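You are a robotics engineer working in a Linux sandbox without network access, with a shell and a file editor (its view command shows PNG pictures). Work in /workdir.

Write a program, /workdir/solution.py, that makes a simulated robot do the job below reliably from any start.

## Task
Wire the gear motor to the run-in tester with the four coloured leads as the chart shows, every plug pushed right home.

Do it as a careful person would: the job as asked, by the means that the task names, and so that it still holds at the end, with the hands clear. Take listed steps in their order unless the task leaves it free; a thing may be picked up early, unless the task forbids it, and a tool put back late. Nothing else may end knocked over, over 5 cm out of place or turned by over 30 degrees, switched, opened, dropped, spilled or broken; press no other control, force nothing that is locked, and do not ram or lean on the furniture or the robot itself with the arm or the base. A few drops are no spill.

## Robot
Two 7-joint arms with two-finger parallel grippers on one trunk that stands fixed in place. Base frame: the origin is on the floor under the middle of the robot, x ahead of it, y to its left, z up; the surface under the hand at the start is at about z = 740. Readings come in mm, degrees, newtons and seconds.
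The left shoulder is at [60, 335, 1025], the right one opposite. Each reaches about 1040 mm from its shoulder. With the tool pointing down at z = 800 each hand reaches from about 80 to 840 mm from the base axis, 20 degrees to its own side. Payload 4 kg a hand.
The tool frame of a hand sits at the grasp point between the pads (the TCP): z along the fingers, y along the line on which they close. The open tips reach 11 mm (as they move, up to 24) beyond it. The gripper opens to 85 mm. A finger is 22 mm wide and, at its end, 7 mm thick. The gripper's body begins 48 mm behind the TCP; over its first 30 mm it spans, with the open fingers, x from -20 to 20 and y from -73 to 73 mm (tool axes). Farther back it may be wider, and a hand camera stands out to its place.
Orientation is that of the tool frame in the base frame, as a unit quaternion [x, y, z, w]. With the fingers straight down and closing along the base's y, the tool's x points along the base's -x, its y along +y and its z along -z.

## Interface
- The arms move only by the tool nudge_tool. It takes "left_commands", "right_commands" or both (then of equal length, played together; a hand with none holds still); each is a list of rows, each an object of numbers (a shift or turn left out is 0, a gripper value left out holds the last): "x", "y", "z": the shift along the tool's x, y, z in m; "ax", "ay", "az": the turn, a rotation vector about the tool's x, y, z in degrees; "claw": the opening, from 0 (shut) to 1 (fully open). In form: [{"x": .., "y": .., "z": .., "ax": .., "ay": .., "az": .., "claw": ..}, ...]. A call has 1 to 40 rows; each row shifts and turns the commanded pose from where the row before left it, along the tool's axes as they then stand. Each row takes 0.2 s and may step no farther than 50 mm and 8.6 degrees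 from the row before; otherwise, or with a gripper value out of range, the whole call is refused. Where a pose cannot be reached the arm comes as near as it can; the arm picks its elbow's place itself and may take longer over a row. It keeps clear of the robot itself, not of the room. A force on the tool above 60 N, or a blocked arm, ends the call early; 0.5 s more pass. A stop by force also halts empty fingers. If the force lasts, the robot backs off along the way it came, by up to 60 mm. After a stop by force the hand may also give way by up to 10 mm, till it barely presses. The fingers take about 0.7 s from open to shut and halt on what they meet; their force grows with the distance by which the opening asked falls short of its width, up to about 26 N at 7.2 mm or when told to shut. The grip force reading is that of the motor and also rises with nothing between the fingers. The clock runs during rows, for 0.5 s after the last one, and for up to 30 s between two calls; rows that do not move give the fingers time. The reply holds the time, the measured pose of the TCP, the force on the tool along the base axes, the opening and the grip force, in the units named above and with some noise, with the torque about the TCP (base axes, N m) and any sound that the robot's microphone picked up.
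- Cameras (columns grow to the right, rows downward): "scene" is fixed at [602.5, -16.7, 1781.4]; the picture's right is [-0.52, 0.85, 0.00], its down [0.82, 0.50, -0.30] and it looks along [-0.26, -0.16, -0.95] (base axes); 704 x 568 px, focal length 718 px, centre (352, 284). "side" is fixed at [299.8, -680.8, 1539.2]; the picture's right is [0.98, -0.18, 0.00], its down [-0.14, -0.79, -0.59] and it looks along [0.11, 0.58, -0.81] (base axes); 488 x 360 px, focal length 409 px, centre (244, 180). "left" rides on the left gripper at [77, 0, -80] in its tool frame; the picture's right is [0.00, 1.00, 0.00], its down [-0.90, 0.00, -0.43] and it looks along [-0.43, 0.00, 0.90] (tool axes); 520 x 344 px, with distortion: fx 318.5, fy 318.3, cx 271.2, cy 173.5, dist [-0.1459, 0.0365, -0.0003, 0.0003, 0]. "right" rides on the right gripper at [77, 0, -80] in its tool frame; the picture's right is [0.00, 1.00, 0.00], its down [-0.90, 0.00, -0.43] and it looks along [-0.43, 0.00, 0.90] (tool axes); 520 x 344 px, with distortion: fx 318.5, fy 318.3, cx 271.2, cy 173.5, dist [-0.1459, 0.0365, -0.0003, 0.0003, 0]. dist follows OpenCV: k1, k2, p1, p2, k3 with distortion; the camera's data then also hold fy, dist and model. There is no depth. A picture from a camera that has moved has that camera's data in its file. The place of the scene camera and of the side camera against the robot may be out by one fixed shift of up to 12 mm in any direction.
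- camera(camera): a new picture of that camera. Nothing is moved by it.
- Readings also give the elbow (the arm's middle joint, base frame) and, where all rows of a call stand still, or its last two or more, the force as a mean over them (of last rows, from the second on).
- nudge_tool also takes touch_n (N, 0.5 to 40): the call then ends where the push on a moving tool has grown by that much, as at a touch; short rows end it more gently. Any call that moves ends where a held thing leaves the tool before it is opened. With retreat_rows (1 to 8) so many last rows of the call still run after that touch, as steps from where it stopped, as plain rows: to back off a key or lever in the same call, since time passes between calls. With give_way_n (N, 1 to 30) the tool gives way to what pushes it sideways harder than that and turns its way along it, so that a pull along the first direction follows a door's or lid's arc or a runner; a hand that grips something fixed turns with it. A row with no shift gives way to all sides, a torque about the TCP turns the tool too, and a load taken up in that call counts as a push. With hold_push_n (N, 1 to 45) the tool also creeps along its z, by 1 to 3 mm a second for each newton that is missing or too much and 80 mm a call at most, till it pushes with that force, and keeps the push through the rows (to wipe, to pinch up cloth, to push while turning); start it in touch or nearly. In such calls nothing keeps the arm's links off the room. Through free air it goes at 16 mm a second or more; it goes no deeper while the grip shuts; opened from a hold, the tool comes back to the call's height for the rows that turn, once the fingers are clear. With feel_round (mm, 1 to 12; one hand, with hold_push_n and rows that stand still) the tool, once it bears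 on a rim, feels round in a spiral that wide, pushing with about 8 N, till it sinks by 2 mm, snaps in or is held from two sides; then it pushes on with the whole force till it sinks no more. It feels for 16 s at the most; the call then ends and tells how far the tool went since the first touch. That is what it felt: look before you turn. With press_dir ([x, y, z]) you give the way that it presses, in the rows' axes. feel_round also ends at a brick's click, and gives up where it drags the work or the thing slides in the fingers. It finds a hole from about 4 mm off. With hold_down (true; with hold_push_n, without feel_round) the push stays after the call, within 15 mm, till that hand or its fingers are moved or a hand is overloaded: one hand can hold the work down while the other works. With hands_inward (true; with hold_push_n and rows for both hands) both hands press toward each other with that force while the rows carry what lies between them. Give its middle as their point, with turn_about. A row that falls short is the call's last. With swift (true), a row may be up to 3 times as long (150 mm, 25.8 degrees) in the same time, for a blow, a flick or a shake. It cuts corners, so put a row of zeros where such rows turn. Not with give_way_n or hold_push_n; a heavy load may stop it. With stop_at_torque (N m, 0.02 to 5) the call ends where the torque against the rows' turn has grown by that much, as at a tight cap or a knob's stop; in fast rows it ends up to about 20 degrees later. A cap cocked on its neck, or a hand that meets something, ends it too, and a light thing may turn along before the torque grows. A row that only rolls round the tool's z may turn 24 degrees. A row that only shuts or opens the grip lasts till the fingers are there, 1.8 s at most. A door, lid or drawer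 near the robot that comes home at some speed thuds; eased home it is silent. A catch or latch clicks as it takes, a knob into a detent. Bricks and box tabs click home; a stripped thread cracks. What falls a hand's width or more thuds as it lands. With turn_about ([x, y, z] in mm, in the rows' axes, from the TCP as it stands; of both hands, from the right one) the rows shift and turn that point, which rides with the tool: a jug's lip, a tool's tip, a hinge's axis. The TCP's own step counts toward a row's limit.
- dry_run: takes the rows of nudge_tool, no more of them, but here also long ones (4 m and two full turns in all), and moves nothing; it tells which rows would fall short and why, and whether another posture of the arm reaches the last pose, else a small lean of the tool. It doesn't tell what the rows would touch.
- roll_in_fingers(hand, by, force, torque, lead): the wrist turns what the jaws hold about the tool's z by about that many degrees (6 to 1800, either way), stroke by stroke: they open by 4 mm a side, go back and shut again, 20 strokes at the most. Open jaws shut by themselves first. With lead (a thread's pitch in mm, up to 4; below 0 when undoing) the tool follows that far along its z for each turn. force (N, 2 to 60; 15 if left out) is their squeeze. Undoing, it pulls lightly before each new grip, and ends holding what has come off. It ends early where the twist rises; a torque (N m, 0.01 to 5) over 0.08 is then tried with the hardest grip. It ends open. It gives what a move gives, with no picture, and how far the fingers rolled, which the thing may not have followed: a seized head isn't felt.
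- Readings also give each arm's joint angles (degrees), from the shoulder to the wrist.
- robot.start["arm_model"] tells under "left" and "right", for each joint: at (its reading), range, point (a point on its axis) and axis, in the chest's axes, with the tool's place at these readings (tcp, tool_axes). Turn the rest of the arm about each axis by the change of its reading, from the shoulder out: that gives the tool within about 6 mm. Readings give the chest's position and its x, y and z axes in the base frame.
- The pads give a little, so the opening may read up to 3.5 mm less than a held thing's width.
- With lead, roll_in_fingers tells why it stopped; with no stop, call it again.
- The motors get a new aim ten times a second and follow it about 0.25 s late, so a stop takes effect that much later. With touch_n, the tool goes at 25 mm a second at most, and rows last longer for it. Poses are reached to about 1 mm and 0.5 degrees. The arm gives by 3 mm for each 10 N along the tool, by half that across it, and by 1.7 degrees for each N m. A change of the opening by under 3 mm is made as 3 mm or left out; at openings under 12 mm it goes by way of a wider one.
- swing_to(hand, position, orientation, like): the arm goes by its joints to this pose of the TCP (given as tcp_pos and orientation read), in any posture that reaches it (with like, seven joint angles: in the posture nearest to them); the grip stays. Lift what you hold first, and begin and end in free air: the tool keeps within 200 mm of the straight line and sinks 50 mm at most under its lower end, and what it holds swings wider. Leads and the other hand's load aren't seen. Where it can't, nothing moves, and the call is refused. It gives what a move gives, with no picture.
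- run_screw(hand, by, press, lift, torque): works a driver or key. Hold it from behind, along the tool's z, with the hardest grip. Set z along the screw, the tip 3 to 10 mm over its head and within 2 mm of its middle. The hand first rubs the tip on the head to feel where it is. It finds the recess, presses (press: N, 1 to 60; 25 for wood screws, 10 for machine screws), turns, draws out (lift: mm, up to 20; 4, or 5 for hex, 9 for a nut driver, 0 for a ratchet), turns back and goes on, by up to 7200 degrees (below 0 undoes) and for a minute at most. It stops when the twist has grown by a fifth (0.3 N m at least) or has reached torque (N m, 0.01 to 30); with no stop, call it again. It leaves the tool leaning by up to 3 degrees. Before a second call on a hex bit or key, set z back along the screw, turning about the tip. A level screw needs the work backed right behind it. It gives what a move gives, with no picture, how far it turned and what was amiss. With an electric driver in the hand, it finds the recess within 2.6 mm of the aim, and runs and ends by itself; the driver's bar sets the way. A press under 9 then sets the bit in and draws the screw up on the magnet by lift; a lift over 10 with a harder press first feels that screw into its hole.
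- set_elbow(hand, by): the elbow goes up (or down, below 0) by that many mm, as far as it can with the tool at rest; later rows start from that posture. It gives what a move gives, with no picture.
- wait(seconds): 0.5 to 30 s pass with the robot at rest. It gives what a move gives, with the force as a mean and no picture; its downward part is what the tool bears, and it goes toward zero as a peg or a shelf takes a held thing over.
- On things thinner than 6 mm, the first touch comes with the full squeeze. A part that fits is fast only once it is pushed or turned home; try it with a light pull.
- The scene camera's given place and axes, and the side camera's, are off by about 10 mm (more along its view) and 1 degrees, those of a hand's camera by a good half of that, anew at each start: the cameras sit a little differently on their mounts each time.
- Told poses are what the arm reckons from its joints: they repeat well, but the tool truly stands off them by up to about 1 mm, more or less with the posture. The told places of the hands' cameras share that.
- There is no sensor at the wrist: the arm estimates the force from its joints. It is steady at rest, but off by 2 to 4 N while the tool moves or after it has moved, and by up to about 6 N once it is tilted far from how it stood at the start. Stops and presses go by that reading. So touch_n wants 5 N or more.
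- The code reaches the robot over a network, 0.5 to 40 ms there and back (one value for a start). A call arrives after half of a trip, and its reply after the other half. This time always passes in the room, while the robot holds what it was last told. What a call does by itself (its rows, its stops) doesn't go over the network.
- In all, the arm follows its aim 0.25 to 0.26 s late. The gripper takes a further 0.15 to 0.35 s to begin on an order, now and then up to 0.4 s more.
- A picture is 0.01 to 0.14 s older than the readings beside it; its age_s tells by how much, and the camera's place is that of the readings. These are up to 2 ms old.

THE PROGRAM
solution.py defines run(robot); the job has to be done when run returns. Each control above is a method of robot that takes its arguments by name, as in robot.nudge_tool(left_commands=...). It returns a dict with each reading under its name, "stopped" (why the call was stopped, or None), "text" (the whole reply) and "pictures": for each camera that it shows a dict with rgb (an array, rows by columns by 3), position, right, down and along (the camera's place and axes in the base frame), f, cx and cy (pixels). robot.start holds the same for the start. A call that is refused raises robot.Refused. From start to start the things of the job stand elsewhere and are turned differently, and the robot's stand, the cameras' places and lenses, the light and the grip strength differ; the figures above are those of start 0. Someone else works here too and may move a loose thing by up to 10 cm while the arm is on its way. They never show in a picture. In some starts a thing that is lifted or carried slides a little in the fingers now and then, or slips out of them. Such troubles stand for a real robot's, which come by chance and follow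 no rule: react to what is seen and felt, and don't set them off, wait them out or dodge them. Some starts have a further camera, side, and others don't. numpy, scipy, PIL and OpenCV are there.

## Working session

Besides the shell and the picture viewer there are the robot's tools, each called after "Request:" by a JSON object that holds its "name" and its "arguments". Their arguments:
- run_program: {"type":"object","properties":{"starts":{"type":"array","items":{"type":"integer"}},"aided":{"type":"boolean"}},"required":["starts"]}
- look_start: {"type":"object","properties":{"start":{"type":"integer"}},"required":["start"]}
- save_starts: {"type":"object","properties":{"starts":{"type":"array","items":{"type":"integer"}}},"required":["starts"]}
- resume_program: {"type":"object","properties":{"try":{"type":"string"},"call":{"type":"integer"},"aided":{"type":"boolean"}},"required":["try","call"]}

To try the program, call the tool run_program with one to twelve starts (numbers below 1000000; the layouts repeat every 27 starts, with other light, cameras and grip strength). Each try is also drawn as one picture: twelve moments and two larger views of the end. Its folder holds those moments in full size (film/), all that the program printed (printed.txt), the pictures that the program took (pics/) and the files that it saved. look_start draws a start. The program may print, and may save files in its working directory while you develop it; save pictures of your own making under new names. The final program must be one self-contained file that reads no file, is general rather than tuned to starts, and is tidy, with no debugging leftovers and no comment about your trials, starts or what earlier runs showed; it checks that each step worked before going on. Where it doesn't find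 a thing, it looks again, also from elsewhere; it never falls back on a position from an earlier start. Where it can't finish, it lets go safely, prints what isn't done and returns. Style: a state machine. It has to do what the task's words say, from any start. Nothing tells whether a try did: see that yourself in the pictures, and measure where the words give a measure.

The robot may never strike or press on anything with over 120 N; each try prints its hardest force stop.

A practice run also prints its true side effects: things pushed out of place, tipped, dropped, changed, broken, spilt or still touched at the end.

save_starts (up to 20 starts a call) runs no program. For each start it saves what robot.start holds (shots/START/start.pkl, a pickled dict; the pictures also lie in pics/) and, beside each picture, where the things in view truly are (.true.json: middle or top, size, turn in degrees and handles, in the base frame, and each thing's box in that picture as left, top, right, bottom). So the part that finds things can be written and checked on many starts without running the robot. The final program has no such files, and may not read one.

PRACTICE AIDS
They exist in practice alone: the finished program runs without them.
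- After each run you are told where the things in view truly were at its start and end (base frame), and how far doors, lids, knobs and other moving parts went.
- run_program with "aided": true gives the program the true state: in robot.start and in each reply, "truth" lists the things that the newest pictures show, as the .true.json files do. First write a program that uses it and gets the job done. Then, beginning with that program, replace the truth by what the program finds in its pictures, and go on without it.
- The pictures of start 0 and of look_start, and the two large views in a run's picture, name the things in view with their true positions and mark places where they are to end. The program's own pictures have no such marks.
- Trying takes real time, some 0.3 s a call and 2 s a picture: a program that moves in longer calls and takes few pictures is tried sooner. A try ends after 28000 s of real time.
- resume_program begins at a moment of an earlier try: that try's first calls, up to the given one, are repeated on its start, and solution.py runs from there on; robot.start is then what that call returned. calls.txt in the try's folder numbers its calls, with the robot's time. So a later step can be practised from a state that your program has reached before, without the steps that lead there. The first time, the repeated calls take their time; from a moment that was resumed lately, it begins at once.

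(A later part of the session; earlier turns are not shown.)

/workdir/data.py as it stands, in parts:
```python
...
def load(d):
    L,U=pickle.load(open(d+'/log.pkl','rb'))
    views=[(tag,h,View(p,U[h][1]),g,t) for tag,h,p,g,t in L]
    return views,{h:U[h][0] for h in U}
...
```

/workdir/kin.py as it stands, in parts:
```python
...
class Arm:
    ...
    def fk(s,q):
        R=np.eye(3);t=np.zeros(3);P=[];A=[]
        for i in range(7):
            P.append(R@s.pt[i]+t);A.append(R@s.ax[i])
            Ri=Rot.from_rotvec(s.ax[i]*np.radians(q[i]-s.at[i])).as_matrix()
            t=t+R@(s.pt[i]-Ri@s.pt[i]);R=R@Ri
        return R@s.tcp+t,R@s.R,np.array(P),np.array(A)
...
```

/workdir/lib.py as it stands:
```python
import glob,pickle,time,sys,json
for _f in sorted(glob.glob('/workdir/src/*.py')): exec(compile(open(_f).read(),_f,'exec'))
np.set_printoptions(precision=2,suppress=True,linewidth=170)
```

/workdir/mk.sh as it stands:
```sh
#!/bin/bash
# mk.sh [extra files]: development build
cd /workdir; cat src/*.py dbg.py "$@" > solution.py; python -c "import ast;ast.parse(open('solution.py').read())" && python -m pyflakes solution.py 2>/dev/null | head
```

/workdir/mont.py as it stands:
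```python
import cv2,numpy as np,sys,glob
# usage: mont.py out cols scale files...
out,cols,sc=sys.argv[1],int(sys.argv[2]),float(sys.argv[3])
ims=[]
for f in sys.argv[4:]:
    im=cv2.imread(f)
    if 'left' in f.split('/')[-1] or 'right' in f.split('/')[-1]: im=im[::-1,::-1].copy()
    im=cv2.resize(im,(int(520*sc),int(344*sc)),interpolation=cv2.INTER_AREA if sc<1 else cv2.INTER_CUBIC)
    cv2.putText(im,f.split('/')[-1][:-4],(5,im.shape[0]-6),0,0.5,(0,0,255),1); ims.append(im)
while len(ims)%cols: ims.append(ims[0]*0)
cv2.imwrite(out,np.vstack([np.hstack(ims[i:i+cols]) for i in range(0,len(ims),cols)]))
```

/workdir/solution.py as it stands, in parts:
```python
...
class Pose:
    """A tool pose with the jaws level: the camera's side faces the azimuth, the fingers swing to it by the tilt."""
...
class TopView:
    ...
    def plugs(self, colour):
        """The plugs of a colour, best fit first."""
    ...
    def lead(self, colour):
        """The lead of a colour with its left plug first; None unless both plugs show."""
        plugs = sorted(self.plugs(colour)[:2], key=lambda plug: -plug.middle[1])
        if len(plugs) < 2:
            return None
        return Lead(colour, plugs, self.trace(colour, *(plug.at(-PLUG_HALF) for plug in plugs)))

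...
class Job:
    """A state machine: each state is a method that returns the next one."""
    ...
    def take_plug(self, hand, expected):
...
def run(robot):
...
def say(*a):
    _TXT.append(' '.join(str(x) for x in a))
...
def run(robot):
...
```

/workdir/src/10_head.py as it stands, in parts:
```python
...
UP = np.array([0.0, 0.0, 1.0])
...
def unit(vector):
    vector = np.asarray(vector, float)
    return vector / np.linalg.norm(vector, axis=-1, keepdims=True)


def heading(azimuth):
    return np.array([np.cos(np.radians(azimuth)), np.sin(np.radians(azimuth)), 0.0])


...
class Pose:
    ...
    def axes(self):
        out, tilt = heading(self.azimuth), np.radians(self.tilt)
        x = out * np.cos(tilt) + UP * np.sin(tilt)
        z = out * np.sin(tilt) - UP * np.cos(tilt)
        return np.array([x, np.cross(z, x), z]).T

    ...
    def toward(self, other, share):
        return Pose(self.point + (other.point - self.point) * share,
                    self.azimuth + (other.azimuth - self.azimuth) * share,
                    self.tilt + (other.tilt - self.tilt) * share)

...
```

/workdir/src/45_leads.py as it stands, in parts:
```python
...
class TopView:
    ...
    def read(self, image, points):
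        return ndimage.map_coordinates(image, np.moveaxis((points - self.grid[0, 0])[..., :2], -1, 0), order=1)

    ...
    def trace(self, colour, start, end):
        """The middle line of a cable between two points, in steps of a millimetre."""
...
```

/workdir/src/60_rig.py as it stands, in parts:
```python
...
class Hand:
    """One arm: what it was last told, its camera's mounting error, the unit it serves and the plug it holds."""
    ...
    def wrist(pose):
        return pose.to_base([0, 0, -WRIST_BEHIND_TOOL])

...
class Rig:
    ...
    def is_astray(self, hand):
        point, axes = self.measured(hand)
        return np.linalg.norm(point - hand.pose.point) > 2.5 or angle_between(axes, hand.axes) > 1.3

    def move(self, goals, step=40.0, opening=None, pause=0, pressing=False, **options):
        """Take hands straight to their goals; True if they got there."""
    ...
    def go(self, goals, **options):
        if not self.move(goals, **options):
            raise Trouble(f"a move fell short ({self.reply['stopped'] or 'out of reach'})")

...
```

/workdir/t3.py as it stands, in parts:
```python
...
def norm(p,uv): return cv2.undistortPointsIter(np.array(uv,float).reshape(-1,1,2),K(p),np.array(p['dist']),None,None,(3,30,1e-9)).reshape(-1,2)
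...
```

View /workdir/runs/015_start7/film.png

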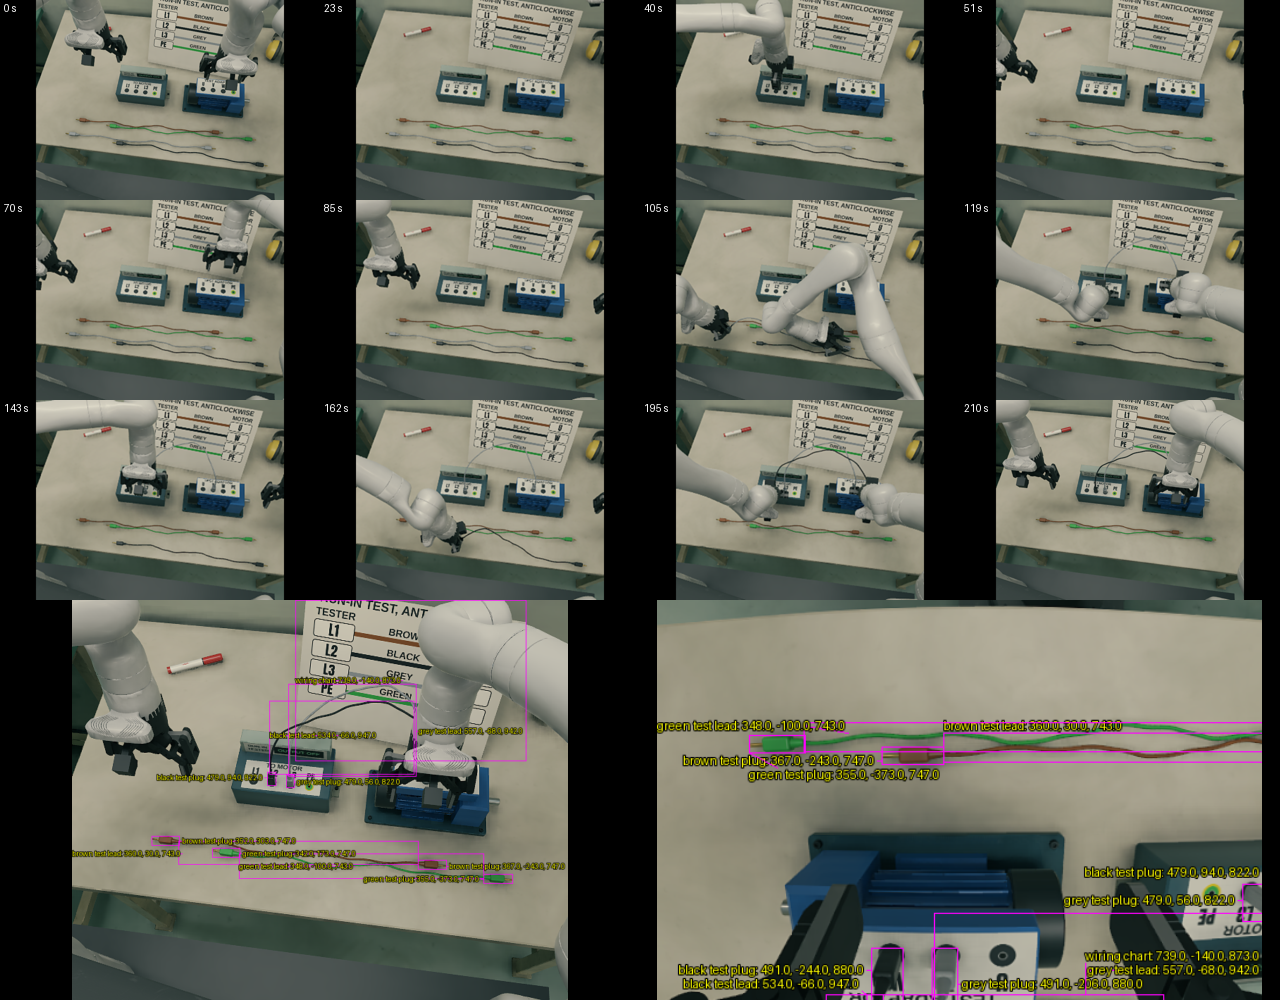

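```bash
cd /workdir && sed -i 's/> 2.5 or angle_between(axes, hand.axes) > 1.3/> 4.0 or angle_between(axes, hand.axes) > 2.0/' src/60_rig.py && cat > rs.py <<'E'
# rs.py try snap_index [state] [extra files]: build solution.py to resume at a snapshot
import sys,pickle,base64,subprocess
d,k=sys.argv[1],int(sys.argv[2]); rest=sys.argv[3:]
s=dict(pickle.load(open(d+'/log.pkl','rb'))[1][k])
if rest and not rest[0].endswith('.py'): s['state']=rest.pop(0)
open('/workdir/tmp/resume.py','w').write('\nRESUME = %r\n'%base64.b64encode(pickle.dumps(s)).decode())
subprocess.run(['/workdir/mk.sh','/workdir/tmp/resume.py']+rest)
calls=[l.split() for l in open(d+'/calls.txt') if l[0].isdigit()]
print(s['state'],'call',[c for c in calls if c[3]!='camera' and float(c[1])<=s['time']+0.06][-1])
E
cat > exp3.py <<'E'

def _exp(self):
    rig=self.rig; L=self.left
    def pic():
        for c in ('scene','side'):
            if c in rig.robot.start.get('pictures',{}) or True:
                try: r=rig.robot.camera(camera=c)
                except Exception as e: continue
                t=r.get('truth'); t=t['things'] if isinstance(t,dict) else t
                say('   ',c,[(x['name'][:5]+x['name'][-4:],x['centre'],x.get('tilt')) for x in t or [] if x['name'][:5] in('brown','green')])
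    self.lead=self.leads['brown']; self.leads={'brown':self.lead}
    rig.go({self.right: Pose(np.array([420,-520,1000.]), 180, 0)})
    self.take_plug(L,self.lead.plugs[0])
    for p in [(345,260,950),(330,190,1100),(300,120,1200),(290,100,1260)]:
        rig.move({L:Pose(np.array(p,float),90,55)},step=25,pause=3); pic()
    rig.robot.wait(seconds=2); pic()
    for p in [(280,110,1200),(280,230,1130),(280,350,1000),(280,430,850)]:
        rig.move({L:Pose(np.array(p,float),90,55 if p[2]>900 else 0)},step=25,pause=3); pic()
Job.exp=_exp
E
python rs.py runs/015_start7 -1 exp exp3.py
```

```text
exp call ['119', '210.4', 's', 'nudge_tool']
```

Request:
{"name": "resume_program", "arguments": {"try": "runs/015_start7", "call": 119, "aided": true}}

```text
start 7: the program ran to its end; ended at 237 s after 36 calls; force stops 0; side effects: rt brown lead t is still touched; picture: runs/016_start7/film.png
truly, at the start (base frame, mm): brown test lead middle [360.0, 30.0, 743.0]; brown test plug middle [352.0, 303.0, 747.0], turned 85.0 degrees; brown test plug middle [367.0, -243.0, 747.0], turned 96.0 degrees; black test lead middle [271.0, -140.0, 743.0]; black test plug middle [275.0, 133.0, 747.0], turned 82.0 degrees; black test plug middle [260.0, -413.0, 747.0], turned 91.0 degrees; grey test lead middle [294.0, 56.0, 743.0]; grey test plug middle [289.0, 329.0, 747.0], turned 85.0 degrees; grey test plug middle [300.0, -217.0, 747.0], turned 83.0 degrees; green test lead middle [348.0, -100.0, 743.0]; green test plug middle [342.0, 173.0, 747.0], turned 74.0 degrees; green test plug middle [355.0, -373.0, 747.0], turned 96.0 degrees; wiring chart middle [739.0, -140.0, 873.0], turned -96.0 degrees
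truly, at the end (base frame, mm): brown test lead middle [324.0, 9.0, 963.0]; brown test plug middle [305.0, 151.0, 1168.0], turned 123.0 degrees; brown test plug middle [364.0, -139.0, 752.0], turned -95.0 degrees; black test lead middle [534.0, -66.0, 947.0]; black test plug middle [479.0, 94.0, 822.0], turned 0.0 degrees; black test plug middle [491.0, -244.0, 880.0], turned 180.0 degrees; grey test lead middle [557.0, -68.0, 942.0]; grey test plug middle [479.0, 56.0, 822.0], turned 0.0 degrees; grey test plug middle [491.0, -206.0, 880.0], turned 179.0 degrees; green test lead middle [348.0, -100.0, 743.0]; green test plug middle [342.0, 173.0, 747.0], turned 74.0 degrees; green test plug middle [355.0, -373.0, 747.0], turned 96.0 degrees; ear defenders middle [805.0, -525.0, 781.0], turned -110.0 degrees
_exp:None | wired 2 t 237.2
```

```bash
cd /workdir; d=$(ls -d runs/* | tail -1); echo $d; cat $d/trace.txt | cut -c1-330 | tail -32; ls $d/pics | grep png
```

```text
runs/016_start7
  sight_plug (array([352.1, 302.7, 747.3]), 91, np.float64(0.9), 'moved', array([0.6, 0. ]), 0)
  mv l 219.1 [352.6 284.4 790.1] 91 55 err 0.8 0.2 q [13, 70, -51, 110, -119, -100, -16] F [-0.9  1.3 -0.1] g 26.5   
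  mv l 220.6 [352.6 284.4 765.1] 91 55 err 0.7 0.3 q [14, 72, -48, 109, -117, -98, -17] F [ 0.6  1.3 -0.2] g 26.5   
  mv l 223.0 [352.6 284.4 815.1] 91 55 err 0.6 0.2 q [12, 66, -52, 110, -121, -101, -15] F [ 0.1  1.5 -2.5] g 14.0   
  pic 1 l
  measure_grip (array([11.7,  0.3, 46. ]), np.float64(53.3))
  mv l 225.4 [345. 260. 950.] 90 55 err 0.7 0.3 q [18, 44, -48, 106, -135, -104, 2] F [-0.1  2.2 -1.7] g 14.0   
    scene [('brownlead', [354.0, 40.0, 814.0], None), ('brownplug', [345.0, 278.0, 933.0], 90), ('brownplug', [366.0, -215.0, 747.0], 90), ('greenlead', [348.0, -100.0, 743.0], None), ('greenplug', [342.0, 173.0, 747.0], 90), ('greenplug', [355.0, -373.0, 747.0], 90)]
    side [('brownlead', [354.0, 40.0, 814.0], None), ('brownplug', [345.0, 278.0, 933.0], 90), ('brownplug', [366.0, -215.0, 747.0], 90), ('greenlead', [348.0, -100.0, 743.0], None), ('greenplug', [342.0, 173.0, 747.0], 90), ('greenplug', [355.0, -373.0, 747.0], 90)]
  mv l 228.1 [ 330.  190. 1100.] 90 55 err 0.7 0.2 q [42, 28, -20, 86, -146, -118, 27] F [ 1.8  1.2 -2.7] g 14.0   
    scene [('brownlead', [345.0, 30.0, 900.0], None), ('brownplug', [330.0, 209.0, 1083.0], 90), ('brownplug', [366.0, -173.0, 748.0], 86), ('greenlead', [348.0, -100.0, 743.0], None), ('greenplug', [342.0, 173.0, 747.0], 90), ('greenplug', [355.0, -373.0, 747.0], 90)]
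    side [('brownlead', [345.0, 30.0, 900.0], None), ('brownplug', [330.0, 209.0, 1083.0], 90), ('brownplug', [366.0, -173.0, 748.0], 86), ('greenlead', [348.0, -100.0, 743.0], None), ('greenplug', [342.0, 173.0, 747.0], 90), ('greenplug', [355.0, -373.0, 747.0], 90)]
  mv l 230.5 [ 300.  120. 1200.] 90 55 err 24.0 0.1 q [97, 45, 82, 70, -170, -118, 81] F [ 0.2  2.3 -1.9] g 14.0  !!! | 
    scene [('brownlead', [326.0, 10.0, 958.0], None), ('brownplug', [307.0, 152.0, 1163.0], 90), ('brownplug', [364.0, -141.0, 751.0], 69), ('greenlead', [348.0, -100.0, 743.0], None), ('greenplug', [342.0, 173.0, 747.0], 90), ('greenplug', [355.0, -373.0, 747.0], 90)]
    side [('brownlead', [325.0, 10.0, 958.0], None), ('brownplug', [307.0, 152.0, 1163.0], 90), ('brownplug', [364.0, -141.0, 752.0], 68), ('greenlead', [348.0, -100.0, 743.0], None), ('greenplug', [342.0, 173.0, 747.0], 90), ('greenplug', [355.0, -373.0, 747.0], 90)]
  mv l 231.4 [ 290.  100. 1260.] 90 55 err 82.1 0.1 q [98, 51, 92, 69, -175, -118, 90] F [-0.3  2.6 -1.8] g 14.0  !!! | 
    scene [('brownlead', [325.0, 9.0, 963.0], None), ('brownplug', [305.0, 151.0, 1168.0], 90), ('brownplug', [364.0, -140.0, 752.0], 67), ('greenlead', [348.0, -100.0, 743.0], None), ('greenplug', [342.0, 173.0, 747.0], 90), ('greenplug', [355.0, -373.0, 747.0], 90)]
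    side [('brownlead', [325.0, 9.0, 963.0], None), ('brownplug', [305.0, 151.0, 1168.0], 90), ('brownplug', [364.0, -140.0, 753.0], 66), ('greenlead', [348.0, -100.0, 743.0], None), ('greenplug', [342.0, 173.0, 747.0], 90), ('greenplug', [355.0, -373.0, 747.0], 90)]
    scene [('brownlead', [324.0, 9.0, 963.0], None), ('brownplug', [305.0, 151.0, 1168.0], 90), ('brownplug', [364.0, -139.0, 752.0], 68), ('greenlead', [348.0, -100.0, 743.0], None), ('greenplug', [342.0, 173.0, 747.0], 90), ('greenplug', [355.0, -373.0, 747.0], 90)]
    side [('brownlead', [324.0, 9.0, 963.0], None), ('brownplug', [305.0, 151.0, 1168.0], 90), ('brownplug', [364.0, -139.0, 752.0], 68), ('greenlead', [348.0, -100.0, 743.0], None), ('greenplug', [342.0, 173.0, 747.0], 90), ('greenplug', [355.0, -373.0, 747.0], 90)]
  mv l 234.8 [ 280.  110. 1200.] 90 55 err 36.2 0.1 q [98, 51, 92, 69, -175, -118, 90] F [-0.3  2.7 -1.8] g 14.0  !!! | 
    scene [('brownlead', [324.0, 9.0, 963.0], None), ('brownplug', [305.0, 151.0, 1168.0], 90), ('brownplug', [364.0, -139.0, 752.0], 68), ('greenlead', [348.0, -100.0, 743.0], None), ('greenplug', [342.0, 173.0, 747.0], 90), ('greenplug', [355.0, -373.0, 747.0], 90)]
    side [('brownlead', [324.0, 9.0, 963.0], None), ('brownplug', [305.0, 151.0, 1168.0], 90), ('brownplug', [364.0, -139.0, 752.0], 68), ('greenlead', [348.0, -100.0, 743.0], None), ('greenplug', [342.0, 173.0, 747.0], 90), ('greenplug', [355.0, -373.0, 747.0], 90)]
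  mv l 235.6 [ 280.  230. 1130.] 90 55 err 115.8 0.1 q [98, 51, 92, 69, -175, -118, 90] F [-0.4  2.8 -1.9] g 14.0  !!! | 
    scene [('brownlead', [324.0, 9.0, 963.0], None), ('brownplug', [305.0, 151.0, 1168.0], 90), ('brownplug', [364.0, -139.0, 752.0], 68), ('greenlead', [348.0, -100.0, 743.0], None), ('greenplug', [342.0, 173.0, 747.0], 90), ('greenplug', [355.0, -373.0, 747.0], 90)]
    side [('brownlead', [324.0, 9.0, 963.0], None), ('brownplug', [305.0, 151.0, 1168.0], 90), ('brownplug', [364.0, -139.0, 752.0], 68), ('greenlead', [348.0, -100.0, 743.0], None), ('greenplug', [342.0, 173.0, 747.0], 90), ('greenplug', [355.0, -373.0, 747.0], 90)]
  mv l 236.5 [ 280.  350. 1000.] 90 55 err 287.7 0.1 q [98, 51, 92, 69, -175, -118, 90] F [-0.3  2.7 -1.8] g 14.0  !!! | 
    scene [('brownlead', [324.0, 9.0, 963.0], None), ('brownplug', [305.0, 151.0, 1168.0], 90), ('brownplug', [364.0, -139.0, 752.0], 68), ('greenlead', [348.0, -100.0, 743.0], None), ('greenplug', [342.0, 173.0, 747.0], 90), ('greenplug', [355.0, -373.0, 747.0], 90)]
    side [('brownlead', [324.0, 9.0, 963.0], None), ('brownplug', [305.0, 151.0, 1168.0], 90), ('brownplug', [364.0, -139.0, 752.0], 68), ('greenlead', [348.0, -100.0, 743.0], None), ('greenplug', [342.0, 173.0, 747.0], 90), ('greenplug', [355.0, -373.0, 747.0], 90)]
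  mv l 237.2 [280. 430. 850.] 90 0 err 449.8 55.0 q [98, 51, 92, 69, -175, -118, 90] F [-0.3  2.7 -1.7] g 14.0  !!! | 
    scene [('brownlead', [324.0, 9.0, 963.0], None), ('brownplug', [305.0, 151.0, 1168.0], 90), ('brownplug', [364.0, -139.0, 752.0], 68), ('greenlead', [348.0, -100.0, 743.0], None), ('greenplug', [342.0, 173.0, 747.0], 90), ('greenplug', [355.0, -373.0, 747.0], 90)]
    side [('brownlead', [324.0, 9.0, 963.0], None), ('brownplug', [305.0, 151.0, 1168.0], 90), ('brownplug', [364.0, -139.0, 752.0], 68), ('greenlead', [348.0, -100.0, 743.0], None), ('greenplug', [342.0, 173.0, 747.0], 90), ('greenplug', [355.0, -373.0, 747.0], 90)]
151_left.png
156_left.png
158_scene.png
159_side.png
161_scene.png
162_side.png
164_scene.png
165_side.png
167_scene.png
168_side.png
170_scene.png
171_side.png
173_scene.png
174_side.png
176_scene.png
177_side.png
179_scene.png
180_side.png
182_scene.png
183_side.png
```

```bash
cd /workdir && d=runs/016_start7; python mont.py tmp/a.png 3 0.9 $d/pics/{159,162,165,171}_side.png $d/pics/{161,170}_scene.png; python - <<'E'
import pickle,numpy as np
st=pickle.load(open('/workdir/shots/7/start.pkl','rb'))
print(st['arm_model']['left']['range']); print(st['text'][-600:])
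E
tail -5 $d/calls.txt
```

```text
[[-175.0, 175.0], [-126.0, 126.0], [-175.0, 175.0], [2.0, 145.0], [-175.0, 175.0], [-117.0, 117.0], [-175.0, 175.0]]
.0, 0.0, 0.0]
left_ft_torque: [0.0, 0.0, 0.0]
left_finger_gap: 85.2
left_gripper_force: 0.0
left_joint angles: [6.0, 15.7, -26.7, 77.9, 7.0, 88.1, 147.9]
left_elbow: [170.8, 324.2, 1431.1]
right_tcp_pos: [414.3, -201.2, 1099.4]
right_orientation: [0.0, 1.0, 0.001, 0.002]
right_contact_force: [0.0, 0.0, 0.0]
right_ft_torque: [0.0, 0.0, 0.0]
right_finger_gap: 85.2
right_gripper_force: 0.0
right_joint angles: [-30.8, 21.3, -72.4, 85.7, 20.3, 87.5, 138.7]
right_elbow: [181.0, -414.0, 1419.2]
chest position: [-0.1, -0.1, 1024.9]
chest axes: [[1.0, 0.0004, 0.0], [-0.0004, 1.0, 0.0], [0.0, 0.0, 1.0]]
151 236.5 s camera
152 236.5 s camera
153 237.2 s nudge_tool
154 237.3 s camera
155 237.3 s camera
```

View /workdir/tmp/a.png

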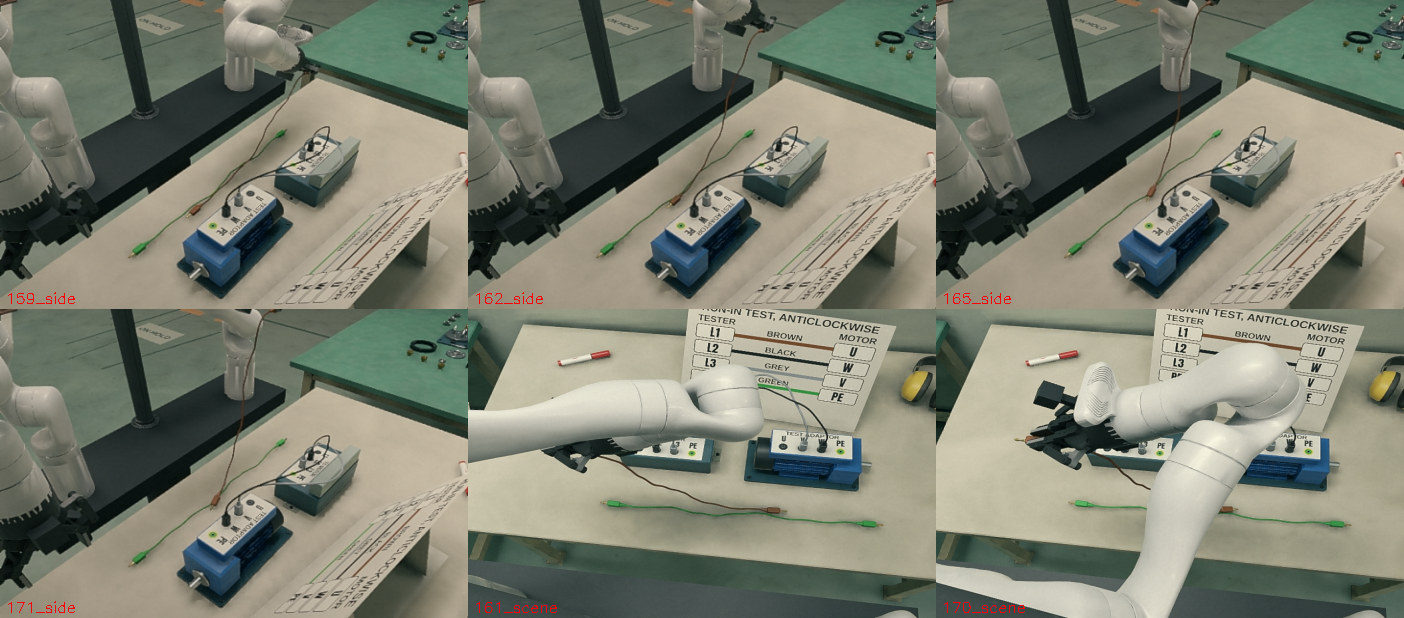

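```bash
cd /workdir && cat > fit_ik.py <<'E'
exec(open('lib.py').read())
import re
from kin import Arm
def moves(d):
    out={'l':[],'r':[]}
    for l in open(d+'/trace.txt'):
        m=re.match(r'\s+mv (\w) ([\d.]+) \[(.*?)\] (-?\d+) (-?\d+) err ([\d.]+) \S+ q (\[.*?\])',l)
        if m: out[m[1]].append((Pose(np.array(m[3].split(),float),float(m[4]),float(m[5])),np.array(eval(m[7]),float),float(m[6])))
    return out
st=pickle.load(open('shots/7/start.pkl','rb'))
A={'l':Arm(st,'left'),'r':Arm(st,'right')}
def follow(a,q,p0,p1,W=np.ones(7)):
    n=int(max(np.linalg.norm(p1.point-p0.point)/20,np.hypot(p1.azimuth-p0.azimuth,p1.tilt-p0.tilt)/4))+1
    for s in np.arange(1,n+1)/n:
        g=p0.toward(p1,s)
        for _ in range(2):
            t,Rt,P,Ax=a.fk(q)
            e=np.r_[(g.point-t)/300,Rotation.from_matrix(g.axes@Rt.T).as_rotvec()]
            J=np.vstack([np.cross(Ax,t-P).T/300,Ax.T])*W
            q=q+W*np.degrees(J.T@np.linalg.solve(J@J.T+1e-5*np.eye(6),e))
    return q
if __name__=='__main__':
  for d in ['runs/015_start7','runs/016_start7']:
    M=moves(d)
    for h in 'lr':
        for (p0,q0,e0),(p1,q1,e1) in list(zip(M[h],M[h][1:]))[1:]:
            if e0>5 or e1>5: continue
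            q=follow(A[h],q0,p0,p1); 
            if np.abs(q-q1).max()>4 : print(h,p1.point.round(),p1.azimuth,p1.tilt,q1,(q-q1).round())
        print(len(M[h]))
E
python fit_ik.py
```

```text
l [458.  81. 894.] 180.0 -30.0 [  29.   24.  -21.  120. -113.  -33. -104.] [-6.  2. -8.  0.  3. -3. -2.]
l [477.  90. 889.] 135.0 -25.0 [ -17.   37.  -60.  118. -119.  -28.  -37.] [ 4. -4.  7. -0. -8.  4.  7.]
l [374.  57. 990.] 180.0 -5.0 [  -3.   32.  -72.   98. -143.  -73.  -78.] [ 5. -6. 13.  0. -8.  5.  9.]
l [276.  67. 934.] 91.0 30.0 [  24.   54.  -73.   93. -136. -104.  -18.] [-1.  3. -6.  0.  2. -3. -3.]
l [276. 114. 790.] 92.0 55.0 [  38.   72.  -49.   89. -133. -104.  -19.] [-2.  3. -5.  0.  2. -3. -3.]
l [276. 114. 815.] 92.0 55.0 [  39.   68.  -46.   90. -137. -103.  -16.] [-2.  2. -4. -0.  2. -2. -3.]
l [461.  94. 882.] 180.0 -34.0 [  27.   26.  -25.  125.  -97.  -35. -121.] [-5.  2. -6.  0.  2. -3. -1.]
l [374.  95. 990.] 180.0 -5.0 [  -8.   24.  -66.  103. -151.  -66.  -67.] [ 11.  -6.  19.  -0. -10.   3.  11.]
45
r [ 468. -222.  954.] 180.0 -30.0 [ -28.   15.  -60.  126. -120.  -32.  -76.] [ 9. -3. 12.  0. -7.  5.  6.]
r [ 474. -207.  942.] 180.0 -33.0 [  -1.   12.  -32.  129. -115.  -24.  -86.] [-5.  1. -5.  0.  2. -1. -2.]
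r [ 386. -207.  990.] 180.0 -5.0 [ -26.   12.  -57.  110. -165.  -59.  -37.] [13. -3. 17.  0. -6.  0.  6.]
r [ 473. -245.  942.] 180.0 -34.0 [   0.    9.  -22.  132. -116.  -17.  -80.] [-6.  0. -7.  0.  4. -0. -3.]
r [ 386. -245.  990.] 180.0 -5.0 [ -18.    7.  -38.  112. -173.  -58.  -23.] [ 8. -1. 10.  1. -2.  0.  3.]
45
l [345. 260. 950.] 90.0 55.0 [  18.   44.  -48.  106. -135. -104.    2.] [ -6.   7. -13.   0.   3.  -8.  -8.]
l [ 330.  190. 1100.] 90.0 55.0 [  42.   28.  -20.   86. -146. -118.   27.] [-17.   8. -31.  -1.   5.  -9. -15.]
13
1
```

```bash
cd /workdir && cat > ikm.py <<'E'
import numpy as np
from scipy.spatial.transform import Rotation
def _rot(a,t):
    K=np.array([[0,-a[2],a[1]],[a[2],0,-a[0]],[-a[1],a[0],0]]); return np.eye(3)+np.sin(t)*K+(1-np.cos(t))*K@K
def fk(s,q):
    R=np.eye(3);t=np.zeros(3);P=np.zeros((7,3));A=np.zeros((7,3)); d=np.radians(q-s.at)
    for i in range(7):
        P[i]=R@s.pt[i]+t;A[i]=R@s.ax[i]; Ri=_rot(s.ax[i],d[i]); t=t+R@(s.pt[i]-Ri@s.pt[i]);R=R@Ri
    return R@s.tcp+t,R@s.R,P,A
LIM=np.array([175,126,175,71.5,175,117,175.]); MID=np.array([0,0,0,73.5,0,0,0.])
def follow(a,q,p0,p1,par=(0,8,0,0),step=40,path=None):
    n=max(1,int(np.ceil(max(np.linalg.norm(p1.point-p0.point)/step,np.hypot(p1.azimuth-p0.azimuth,p1.tilt-p0.tilt)/7.5))))*2
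    for s in np.arange(1,n+1)/n:
        g=p0.toward(p1,s); G=g.axes
        for it in range(2):
            t,Rt,P,Ax=fk(a,q); E=G@Rt.T
            e=np.r_[(g.point-t)/300,(E[2,1]-E[1,2])/2,(E[0,2]-E[2,0])/2,(E[1,0]-E[0,1])/2]
            J=np.vstack([np.cross(Ax,t-P).T/300,Ax.T]); Ji=J.T@np.linalg.inv(J@J.T+1e-5*np.eye(6))
            dq=np.degrees(Ji@e)
            if it==0:
                u=(q-MID)/LIM; room=LIM-np.abs(q-MID)
                grad=-par[0]*np.sign(u)*np.maximum(0,1-room/par[1])**par[2]-par[3]*u
                dq+=grad-Ji@(J@grad)
            q=q+dq
        if path is not None: path.append(q)
    return q
E
cat > fit2.py <<'E'
exec(open('fit_ik.py').read().split("if __name__")[0])
from ikm import follow
D=[]
for d in ['runs/015_start7','runs/016_start7']:
    M=moves(d)
    for h in 'lr':
        for (p0,q0,e0),(p1,q1,e1) in list(zip(M[h],M[h][1:]))[1:]:
            if e0<5 and e1<5 and np.linalg.norm(p1.point-p0.point)>45: D.append((h,p0,q0,p1,q1))
def res(par): return np.concatenate([(follow(A[h],q0,p0,p1,par)-q1)[[0,2]] for h,p0,q0,p1,q1 in D])
print(len(D),np.sqrt(np.mean(res((0,8,1,0))**2)))
for x0 in [(3,40,1,0)]:
    f=least_squares(res,x0,diff_step=0.02,x_scale=[1,10,.5,1],max_nfev=15,loss='soft_l1',f_scale=3); print(f.x,np.sqrt(np.mean(f.fun**2)))
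for (h,p0,q0,p1,q1),r in zip(D,f.fun.reshape(-1,2)):
    if abs(r).max()>3: print(h,q0,q1,r.round())
E
time python fit2.py
```

```text
59 5.3620840016078075
[  0.76 120.11   8.5    0.25] 5.180266552240804
l [   2.   38.  -49.   83. -150.  -72.  -54.] [  29.   24.  -21.  120. -113.  -33. -104.] [-6. -8.]
l [  27.   32.  -36.  124.  -96.  -46. -128.] [  -3.   32.  -72.   98. -143.  -73.  -78.] [ 5. 13.]
l [ -36.   41.  -80.   97. -149.  -86.  -50.] [  24.   54.  -73.   93. -136. -104.  -18.] [-0. -3.]
l [  26.   64.  -66.   99. -128.  -93.  -23.] [  38.   72.  -49.   89. -133. -104.  -19.] [-2. -4.]
l [  38.   75.  -48.   88. -132. -102.  -20.] [  39.   68.  -46.   90. -137. -103.  -16.] [-2. -4.]
l [  -3.   21.  -58.  108. -150.  -58.  -69.] [  27.   26.  -25.  125.  -97.  -35. -121.] [-5. -6.]
l [  31.   27.  -24.  130.  -92.  -36. -131.] [  -8.   24.  -66.  103. -151.  -66.  -67.] [11. 19.]
r [ -21.   31.  -57.   86. -153.  -78.  -38.] [ -28.   15.  -60.  126. -120.  -32.  -76.] [ 9. 12.]
r [ -29.   10.  -60.  117. -162.  -50.  -40.] [  -1.   12.  -32.  129. -115.  -24.  -86.] [-5. -5.]
r [   7.   11.  -28.  138.  -91.  -24. -115.] [ -26.   12.  -57.  110. -165.  -59.  -37.] [12. 16.]
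r [ -30.    6.  -50.  119. -169.  -48.  -27.] [   0.    9.  -22.  132. -116.  -17.  -80.] [-6. -7.]
r [   7.    7.  -17.  139. -100.  -15.  -99.] [ -18.    7.  -38.  112. -173.  -58.  -23.] [ 8. 10.]
l [  12.   66.  -52.  110. -121. -101.  -15.] [  18.   44.  -48.  106. -135. -104.    2.] [ -6. -11.]
l [  18.   44.  -48.  106. -135. -104.    2.] [  42.   28.  -20.   86. -146. -118.   27.] [-16. -29.]
real	0m18.822s
user	0m18.556s
sys	0m0.059s
```

```bash
cd /workdir && cat > hang1.py <<'E'
exec(open('fit_ik.py').read().split("if __name__")[0])
from ikm import follow,fk,LIM,MID
def psi(h,q):
    t,R,P,Ax=fk(A[h],q); s,e,w=P[1],P[3],P[5]; a=unit(w-s); up=unit(UP-a*a[2]); side=np.cross(up,a)*(1 if h=='l' else -1)
    return np.degrees(np.arctan2((e-s)@side,(e-s)@up))
def set_psi(h,q,target):
    p=fk(A[h],q)
    for _ in range(80):
        t,Rt,P,Ax=fk(A[h],q); J=np.vstack([np.cross(Ax,t-P).T/300,Ax.T]); n=np.linalg.svd(J)[2][-1]
        d=psi(h,q+n*0.1)-psi(h,q); err=target-psi(h,q)
        if abs(err)<0.5: break
        q=q+n*np.clip(err/d*0.1,-3,3); q=A[h].ik(p[0],p[1],q)[0]
    return q
if __name__=='__main__':
    M=moves('runs/015_start7')
    for h in 'lr': print([int(psi(h,q)) for p,q,e in M[h]])
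    t,R,P,Ax=fk(A['l'],M['l'][5][1]); print(np.linalg.norm(P[3]-P[1]),np.linalg.norm(P[5]-P[3]),np.linalg.norm(t-P[5]))
    q0=np.array([12,66,-52,110,-121,-101,-15.]); p0=Pose(np.array([352.6,284.4,815.1]),91,55)
    for xh in (250,330,420):
      for yh in (0,100):
        best=[]
        for az in (-40,-20,0,20,40,60):
            for tilt in (20,40,55,70):
                g=Pose(np.array([xh,yh,1270.+(55-tilt)*.9])+heading(az)*80,az,tilt)
                mid=Pose(np.array([380,220,1020.]),(az+90)/2-10,15); path=[]
                q=follow(A['l'],q0,p0,mid,(0,8,1,0),path=path); q=follow(A['l'],q,mid,g,(0,8,1,0),path=path)
                path=np.array(path); m=(LIM-np.abs(path-MID)).min(0); w=Hand.wrist(g)
                best.append((min(m[[0,1,2,4,5,6]]),az,tilt,q.round(),w.round(),round(psi('l',q))))
        best.sort(key=lambda b:-b[0]); print(xh,yh)
        for b in best[:3]: print('   %.0f'%b[0],*b[1:])
E
time python hang1.py
```

```text
[3, 27, 9, 31, 9, 34, 54, 49, 43, 24, 13, 36, 32, 42, 45, 42, 43, 42, 50, 27, 21, 20, 20, 20, 20, 19, 37, 49, 49, 55, 56, 47, 47, 42, 34, 21, 11, 11, 12, 12, 12, 11, 27, 40, 36]
[32, 24, 19, 31, 15, 52, 60, 49, 42, 24, 22, 32, 33, 23, 42, 45, 42, 41, 41, 10, 7, 8, 8, 9, 9, 6, 12, 22, 25, 10, 19, 30, 30, 31, 30, 5, 4, 4, 4, 5, 5, 2, 5, 12, 16]
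420.7810417392964 314.372474151799 309.5000692849019
250 0
   15 -40 70 [  -6.   35. -130.  117.  -84.  -89.   88.] [  89.  135. 1362.] 53
   13 -20 70 [   3.   22. -112.  110.  -91.  -96.   77.] [  52.   72. 1362.] 32
   13 -40 55 [  -2.   36. -129.   99.  -97.  -95.  104.] [ 117.  111. 1447.] 62
250 100
   13 -40 70 [ -19.   43. -152.  125.  -91.  -99.   92.] [  89.  235. 1362.] 68
   11 -40 55 [ -16.   42. -150.  107. -102. -103.  105.] [ 117.  211. 1447.] 76
   10 -20 70 [ -18.   31. -141.  120.  -94. -106.   78.] [  52.  172. 1362.] 40
330 0
   14 -40 70 [ -10.   45. -127.  114.  -76.  -86.   97.] [ 169.  135. 1362.] 71
   13 -20 70 [  -2.   31. -112.  109.  -81.  -94.   83.] [ 132.   72. 1362.] 47
   13 -40 55 [  -5.   43. -128.   96.  -91.  -92.  113.] [ 197.  111. 1447.] 76
330 100
   13 -40 70 [ -22.   53. -146.  122.  -82.  -93.  104.] [ 169.  235. 1362.] 94
   12 -20 70 [ -21.   39. -135.  119.  -84. -100.   87.] [ 132.  172. 1362.] 60
   11 -40 55 [ -18.   49. -145.  103.  -95.  -99.  116.] [ 197.  211. 1447.] 95
420 0
   14 -40 70 [ -12.   53. -124.  108.  -71.  -80.  109.] [ 259.  135. 1362.] 84
   13 -20 70 [  -6.   40. -109.  104.  -73.  -88.   92.] [ 222.   72. 1362.] 59
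   13 -40 55 [  -6.   49. -124.   88.  -87.  -88.  125.] [ 287.  111. 1447.] 87
420 100
   13 -40 70 [ -24.   61. -139.  115.  -76.  -85.  117.] [ 259.  235. 1362.] 104
   12 -20 70 [ -24.   46. -127.  114.  -75.  -92.   97.] [ 222.  172. 1362.] 74
   11 -40 55 [ -19.   55. -138.   96.  -90.  -94.  128.] [ 287.  211. 1447.] 103
real	0m2.912s
user	0m2.766s
sys	0m0.071s
```

```bash
cd /workdir && cat > exp3.py <<'E'

def _exp(self):
    rig=self.rig; L=self.left
    def pic(cams=('side',)):
        for c in cams:
            r=rig.robot.camera(camera=c)
            t=r.get('truth'); t=t['things'] if isinstance(t,dict) else t
        say('   ',c,[(x['name'][:5]+x['name'][-4:],x['centre'],x.get('tilt')) for x in t or [] if x['name'][:5] in('brown','green') and 'plug' in x['name']])
    self.lead=self.leads['brown']; self.leads={'brown':self.lead}
    for by in (-30,-30):
        r=rig.robot.set_elbow(hand='right',by=by); rig.reply=r; say('elbow',r['time'],r['right_elbow'],r['right_joint angles'],r['right_tcp_pos'],r['text'][:200],'...',r['text'][-200:])
    rig.go({self.right: Pose(np.array([420,-520,1000.]), 180, 0)})
    self.take_plug(L,self.lead.plugs[0])
    for rows in ([{'z':-0.03}]*3,[{'x':0.04,'z':-0.03}]*20):
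        r=rig.robot.dry_run(left_commands=rows); say('DRY',{k:v for k,v in r.items()})
    H=np.array([290.,0,0])
    for p,az,tl in [((380,220,1020),25,15),(H+heading(-20)*80+UP*1255,-20,70),(H+[70,110,1180],10,50),(H+[25,330,1030],70,10),(H+[0,480,850],110,-10)]:
        rig.move({L:Pose(np.array(p,float),az,tl)},step=25,pause=3); pic()
        if tl==70: rig.robot.wait(seconds=1); pic(('scene','side'))
    pic(('scene',))
Job.exp=_exp
E
python rs.py runs/015_start7 -1 exp exp3.py
```

```text
exp call ['119', '210.4', 's', 'nudge_tool']
```

Request:
{"name": "resume_program", "arguments": {"try": "runs/015_start7", "call": 119, "aided": true}}

```text
start 7: the program ran to its end; ended at 245 s after 27 calls; force stops 0; side effects: rt brown lead t is still touched; picture: runs/017_start7/film.png
truly, at the start (base frame, mm): brown test lead middle [360.0, 30.0, 743.0]; brown test plug middle [352.0, 303.0, 747.0], turned 85.0 degrees; brown test plug middle [367.0, -243.0, 747.0], turned 96.0 degrees; black test lead middle [271.0, -140.0, 743.0]; black test plug middle [275.0, 133.0, 747.0], turned 82.0 degrees; black test plug middle [260.0, -413.0, 747.0], turned 91.0 degrees; grey test lead middle [294.0, 56.0, 743.0]; grey test plug middle [289.0, 329.0, 747.0], turned 85.0 degrees; grey test plug middle [300.0, -217.0, 747.0], turned 83.0 degrees; green test lead middle [348.0, -100.0, 743.0]; green test plug middle [342.0, 173.0, 747.0], turned 74.0 degrees; green test plug middle [355.0, -373.0, 747.0], turned 96.0 degrees; wiring chart middle [739.0, -140.0, 873.0], turned -96.0 degrees
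truly, at the end (base frame, mm): brown test lead middle [341.0, 246.0, 790.0]; brown test plug middle [292.0, 471.0, 825.0], turned -70.0 degrees; brown test plug middle [366.0, -15.0, 747.0], turned 59.0 degrees; black test lead middle [534.0, -66.0, 947.0]; black test plug middle [479.0, 94.0, 822.0], turned 0.0 degrees; black test plug middle [491.0, -244.0, 880.0], turned 180.0 degrees; grey test lead middle [557.0, -68.0, 942.0]; grey test plug middle [479.0, 56.0, 822.0], turned 0.0 degrees; grey test plug middle [491.0, -206.0, 880.0], turned 179.0 degrees; green test lead middle [348.0, -100.0, 743.0]; green test plug middle [342.0, 173.0, 747.0], turned 74.0 degrees; green test plug middle [355.0, -373.0, 747.0], turned 96.0 degrees; ear defenders middle [805.0, -525.0, 781.0], turned -110.0 degrees
_exp:None | wired 2 t 244.6
```

```bash
cd /workdir; d=$(ls -d runs/* | tail -1); echo $d; cat $d/trace.txt | cut -c1-900 | grep -v "^  pic"; python mont.py tmp/a.png 4 0.7 $d/pics/*_s*.png
```

```text
runs/017_start7
STATE 0 _exp 210.4 None
elbow 212.0 [268.9, -408.0, 1382.1] [-18.2, 32.7, -60.2, 93.3, -159.9, -80.7, -45.7] [396.5, -184.1, 983.8] time: 212.0
left_tcp_pos: [397.1, 254.8, 984.4]
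left_orientation: [-0.002, 0.994, 0.0, -0.11]
left_contact_force: [-1.4, 0.4, 0.0]
left_ft_torque: [-0.04, -0.31, 0.15]
left_finger_gap: 85.2
left_gripp ... joint angles: [-18.2, 32.7, -60.2, 93.3, -159.9, -80.7, -45.7]
right_elbow: [268.9, -408.0, 1382.1]
chest position: [-0.1, -0.1, 1024.9]
chest axes: [[1.0, 0.0, 0.0], [0.0, 1.0, 0.0], [0.0, 0.0, 1.0]]
elbow 213.3 [301.0, -442.0, 1350.9] [-22.9, 40.0, -74.0, 93.1, -151.4, -84.8, -55.3] [396.7, -184.2, 984.1] time: 213.3
left_tcp_pos: [397.1, 254.8, 984.4]
left_orientation: [-0.002, 0.994, 0.0, -0.11]
left_contact_force: [-1.4, 0.5, 0.0]
left_ft_torque: [-0.06, -0.31, 0.15]
left_finger_gap: 85.2
left_gripp ... joint angles: [-22.9, 40.0, -74.0, 93.1, -151.4, -84.8, -55.3]
right_elbow: [301.0, -442.0, 1350.9]
chest position: [-0.1, -0.1, 1024.9]
chest axes: [[1.0, 0.0, 0.0], [0.0, 1.0, 0.0], [0.0, 0.0, 1.0]]
  mv r 216.3 [ 420. -520. 1000.] 180 0 err 1.4 0.3 q [-76, 43, -87, 95, -137, -84, -15] F [2.9 0.6 0.4] g 85.2   
  mv l 219.5 [353.4 237.9 933.7] 92 30 err 1.2 0.1 q [-6, 47, -77, 110, -130, -97, 0] F [-0.4  1.4  0. ] g 60.5   
  mv l 220.8 [353.4 237.9 823.7] 92 30 err 1.0 0.3 q [-1, 58, -67, 116, -120, -88, -11] F [-0.4  1.3 -0.7] g 60.5   
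  sight_plug (array([351.8, 303.2, 747.3]), 91, np.float64(0.89), 'moved', array([0.3, 0.5]), -1)
  mv l 222.6 [352.1 284.8 790.1] 91 55 err 0.7 0.2 q [13, 69, -50, 110, -119, -99, -16] F [ 0.4  0.8 -0.8] g 26.5   
  mv l 224.1 [352.1 284.8 765.1] 91 55 err 0.5 0.3 q [14, 72, -49, 109, -116, -98, -18] F [ 0.9 -0.1 -0.6] g 26.5   
  mv l 226.6 [352.1 284.8 815.1] 91 55 err 0.8 0.3 q [12, 66, -52, 110, -121, -101, -15] F [ 0.6  0.9 -3.8] g 14.0   
  measure_grip (array([11.1,  0.1, 46. ]), np.float64(54.1))
DRY {'stopped': None, 'text': 'every row is in reach', 'every row is in reach': '', 'truth': [{'name': 'brown test lead', 'centre': [360.0, 33.0, 757.0], 'corners': [[353.0, 277.0, 797.0], [367.0, -213.0, 747.0], [367.0, -213.0, 747.0], [353.0, 277.0, 797.0]], 'top_z': 797.0}, {'name': 'brown test plug', 'centre': [352.0, 303.0, 797.0], 'size': [14.0, 14.0, 56.0], 'yaw': 67.0, 'tilt': 90, 'foot_top_z': [790.0, 804.0]}, {'name': 'brown test plug', 'centre': [367.0, -240.0, 747.0], 'size': [14.0, 14.0, 56.0], 'yaw': 88.0, 'tilt': 90, 'foot_top_z': [740.0, 754.0]}, {'name': 'black test lead', 'centre': [534.0, -66.0, 947.0], 'corners': [[480.0, 94.0, 848.0], [492.0, -244.0, 911.0], [497.0, -241.0, 934.0], [521.0, 73.0, 929.0]], 'top_z': 987.0}, {'name': 'black test plug', 'centre': [479.0, 94.0, 822.0], 'size': [14.0, 14.0, 56.0], 'yaw': 0.0, 'tilt': 1, 'foot_top_z': [794.0, 850.0]}, {'name
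DRY {'stopped': None, 'text': 'left hand would fall short: row 11, 12, 13, 14, 15, 16, 17, 18, 19, 20 (row 11: joint 5, 6 at its end (1 is at the shoulder); short by 6.0 mm and 0.0 degrees; no clear posture reaches the last pose from here)', 'left hand would fall short': 'row 11, 12, 13, 14, 15, 16, 17, 18, 19, 20 (row 11: joint 5, 6 at its end (1 is at the shoulder); short by 6.0 mm and 0.0 degrees; no clear posture reaches the last pose from here)', 'truth': [{'name': 'brown test lead', 'centre': [360.0, 33.0, 757.0], 'corners': [[353.0, 277.0, 797.0], [367.0, -213.0, 747.0], [367.0, -213.0, 747.0], [353.0, 277.0, 797.0]], 'top_z': 797.0}, {'name': 'brown test plug', 'centre': [352.0, 303.0, 797.0], 'size': [14.0, 14.0, 56.0], 'yaw': 68.0, 'tilt': 90, 'foot_top_z': [790.0, 804.0]}, {'name': 'brown test plug', 'centre': [367.0, -240.0, 747.0], 'size': [14.0, 14.0, 56.0], 'yaw': 88.0, 't
  mv l 230.0 [ 380.  220. 1020.] 25 15 err 0.6 0.2 q [-30, 49, -114, 113, -123, -98, 64] F [-2.1  0.1 -0.6] g 14.0   
    side [('brownplug', [383.0, 222.0, 995.0], 51), ('brownplug', [367.0, -173.0, 747.0], 90), ('greenplug', [342.0, 173.0, 747.0], 90), ('greenplug', [355.0, -373.0, 747.0], 90)]
  mv l 233.9 [ 365.2  -27.4 1255. ] -20 70 err 0.8 0.4 q [-6, 22, -111, 110, -89, -87, 79] F [-1.   2.1 -0.4] g 14.0   
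    side [('brownplug', [387.0, -35.0, 1243.0], 105), ('brownplug', [354.0, -126.0, 759.0], 49), ('greenplug', [342.0, 173.0, 747.0], 90), ('greenplug', [355.0, -373.0, 747.0], 90)]
    side [('brownplug', [387.0, -35.0, 1243.0], 105), ('brownplug', [354.0, -126.0, 759.0], 49), ('greenplug', [342.0, 173.0, 747.0], 90), ('greenplug', [355.0, -373.0, 747.0], 90)]
  mv l 238.1 [ 360.  110. 1180.] 10 50 err 0.3 0.3 q [-13, 20, -110, 106, -115, -100, 70] F [-1.8  0.5 -1.3] g 14.0   
    side [('brownplug', [377.0, 113.0, 1160.0], 85), ('brownplug', [354.0, -126.0, 759.0], 49), ('greenplug', [342.0, 173.0, 747.0], 90), ('greenplug', [355.0, -373.0, 747.0], 90)]
  mv l 241.4 [ 315.  330. 1030.] 70 10 err 0.4 0.1 q [-60, 41, -119, 116, -138, -95, 42] F [-0.9  0.4 -0.5] g 14.0   
    side [('brownplug', [315.0, 330.0, 1004.0], 45), ('brownplug', [368.0, -29.0, 747.0], 90), ('greenplug', [342.0, 173.0, 747.0], 90), ('greenplug', [355.0, -373.0, 747.0], 90)]
  mv l 244.6 [290. 480. 850.] 110 -10 err 1.1 0.2 q [-93, 72, -103, 130, -117, -80, 32] F [-1.6  0.9  0.4] g 14.0   
    side [('brownplug', [292.0, 471.0, 825.0], 26), ('brownplug', [366.0, -15.0, 747.0], 90), ('greenplug', [342.0, 173.0, 747.0], 90), ('greenplug', [355.0, -373.0, 747.0], 90)]
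    scene [('brownplug', [292.0, 471.0, 825.0], 26), ('brownplug', [366.0, -15.0, 747.0], 90), ('greenplug', [342.0, 173.0, 747.0], 90), ('greenplug', [355.0, -373.0, 747.0], 90)]
```

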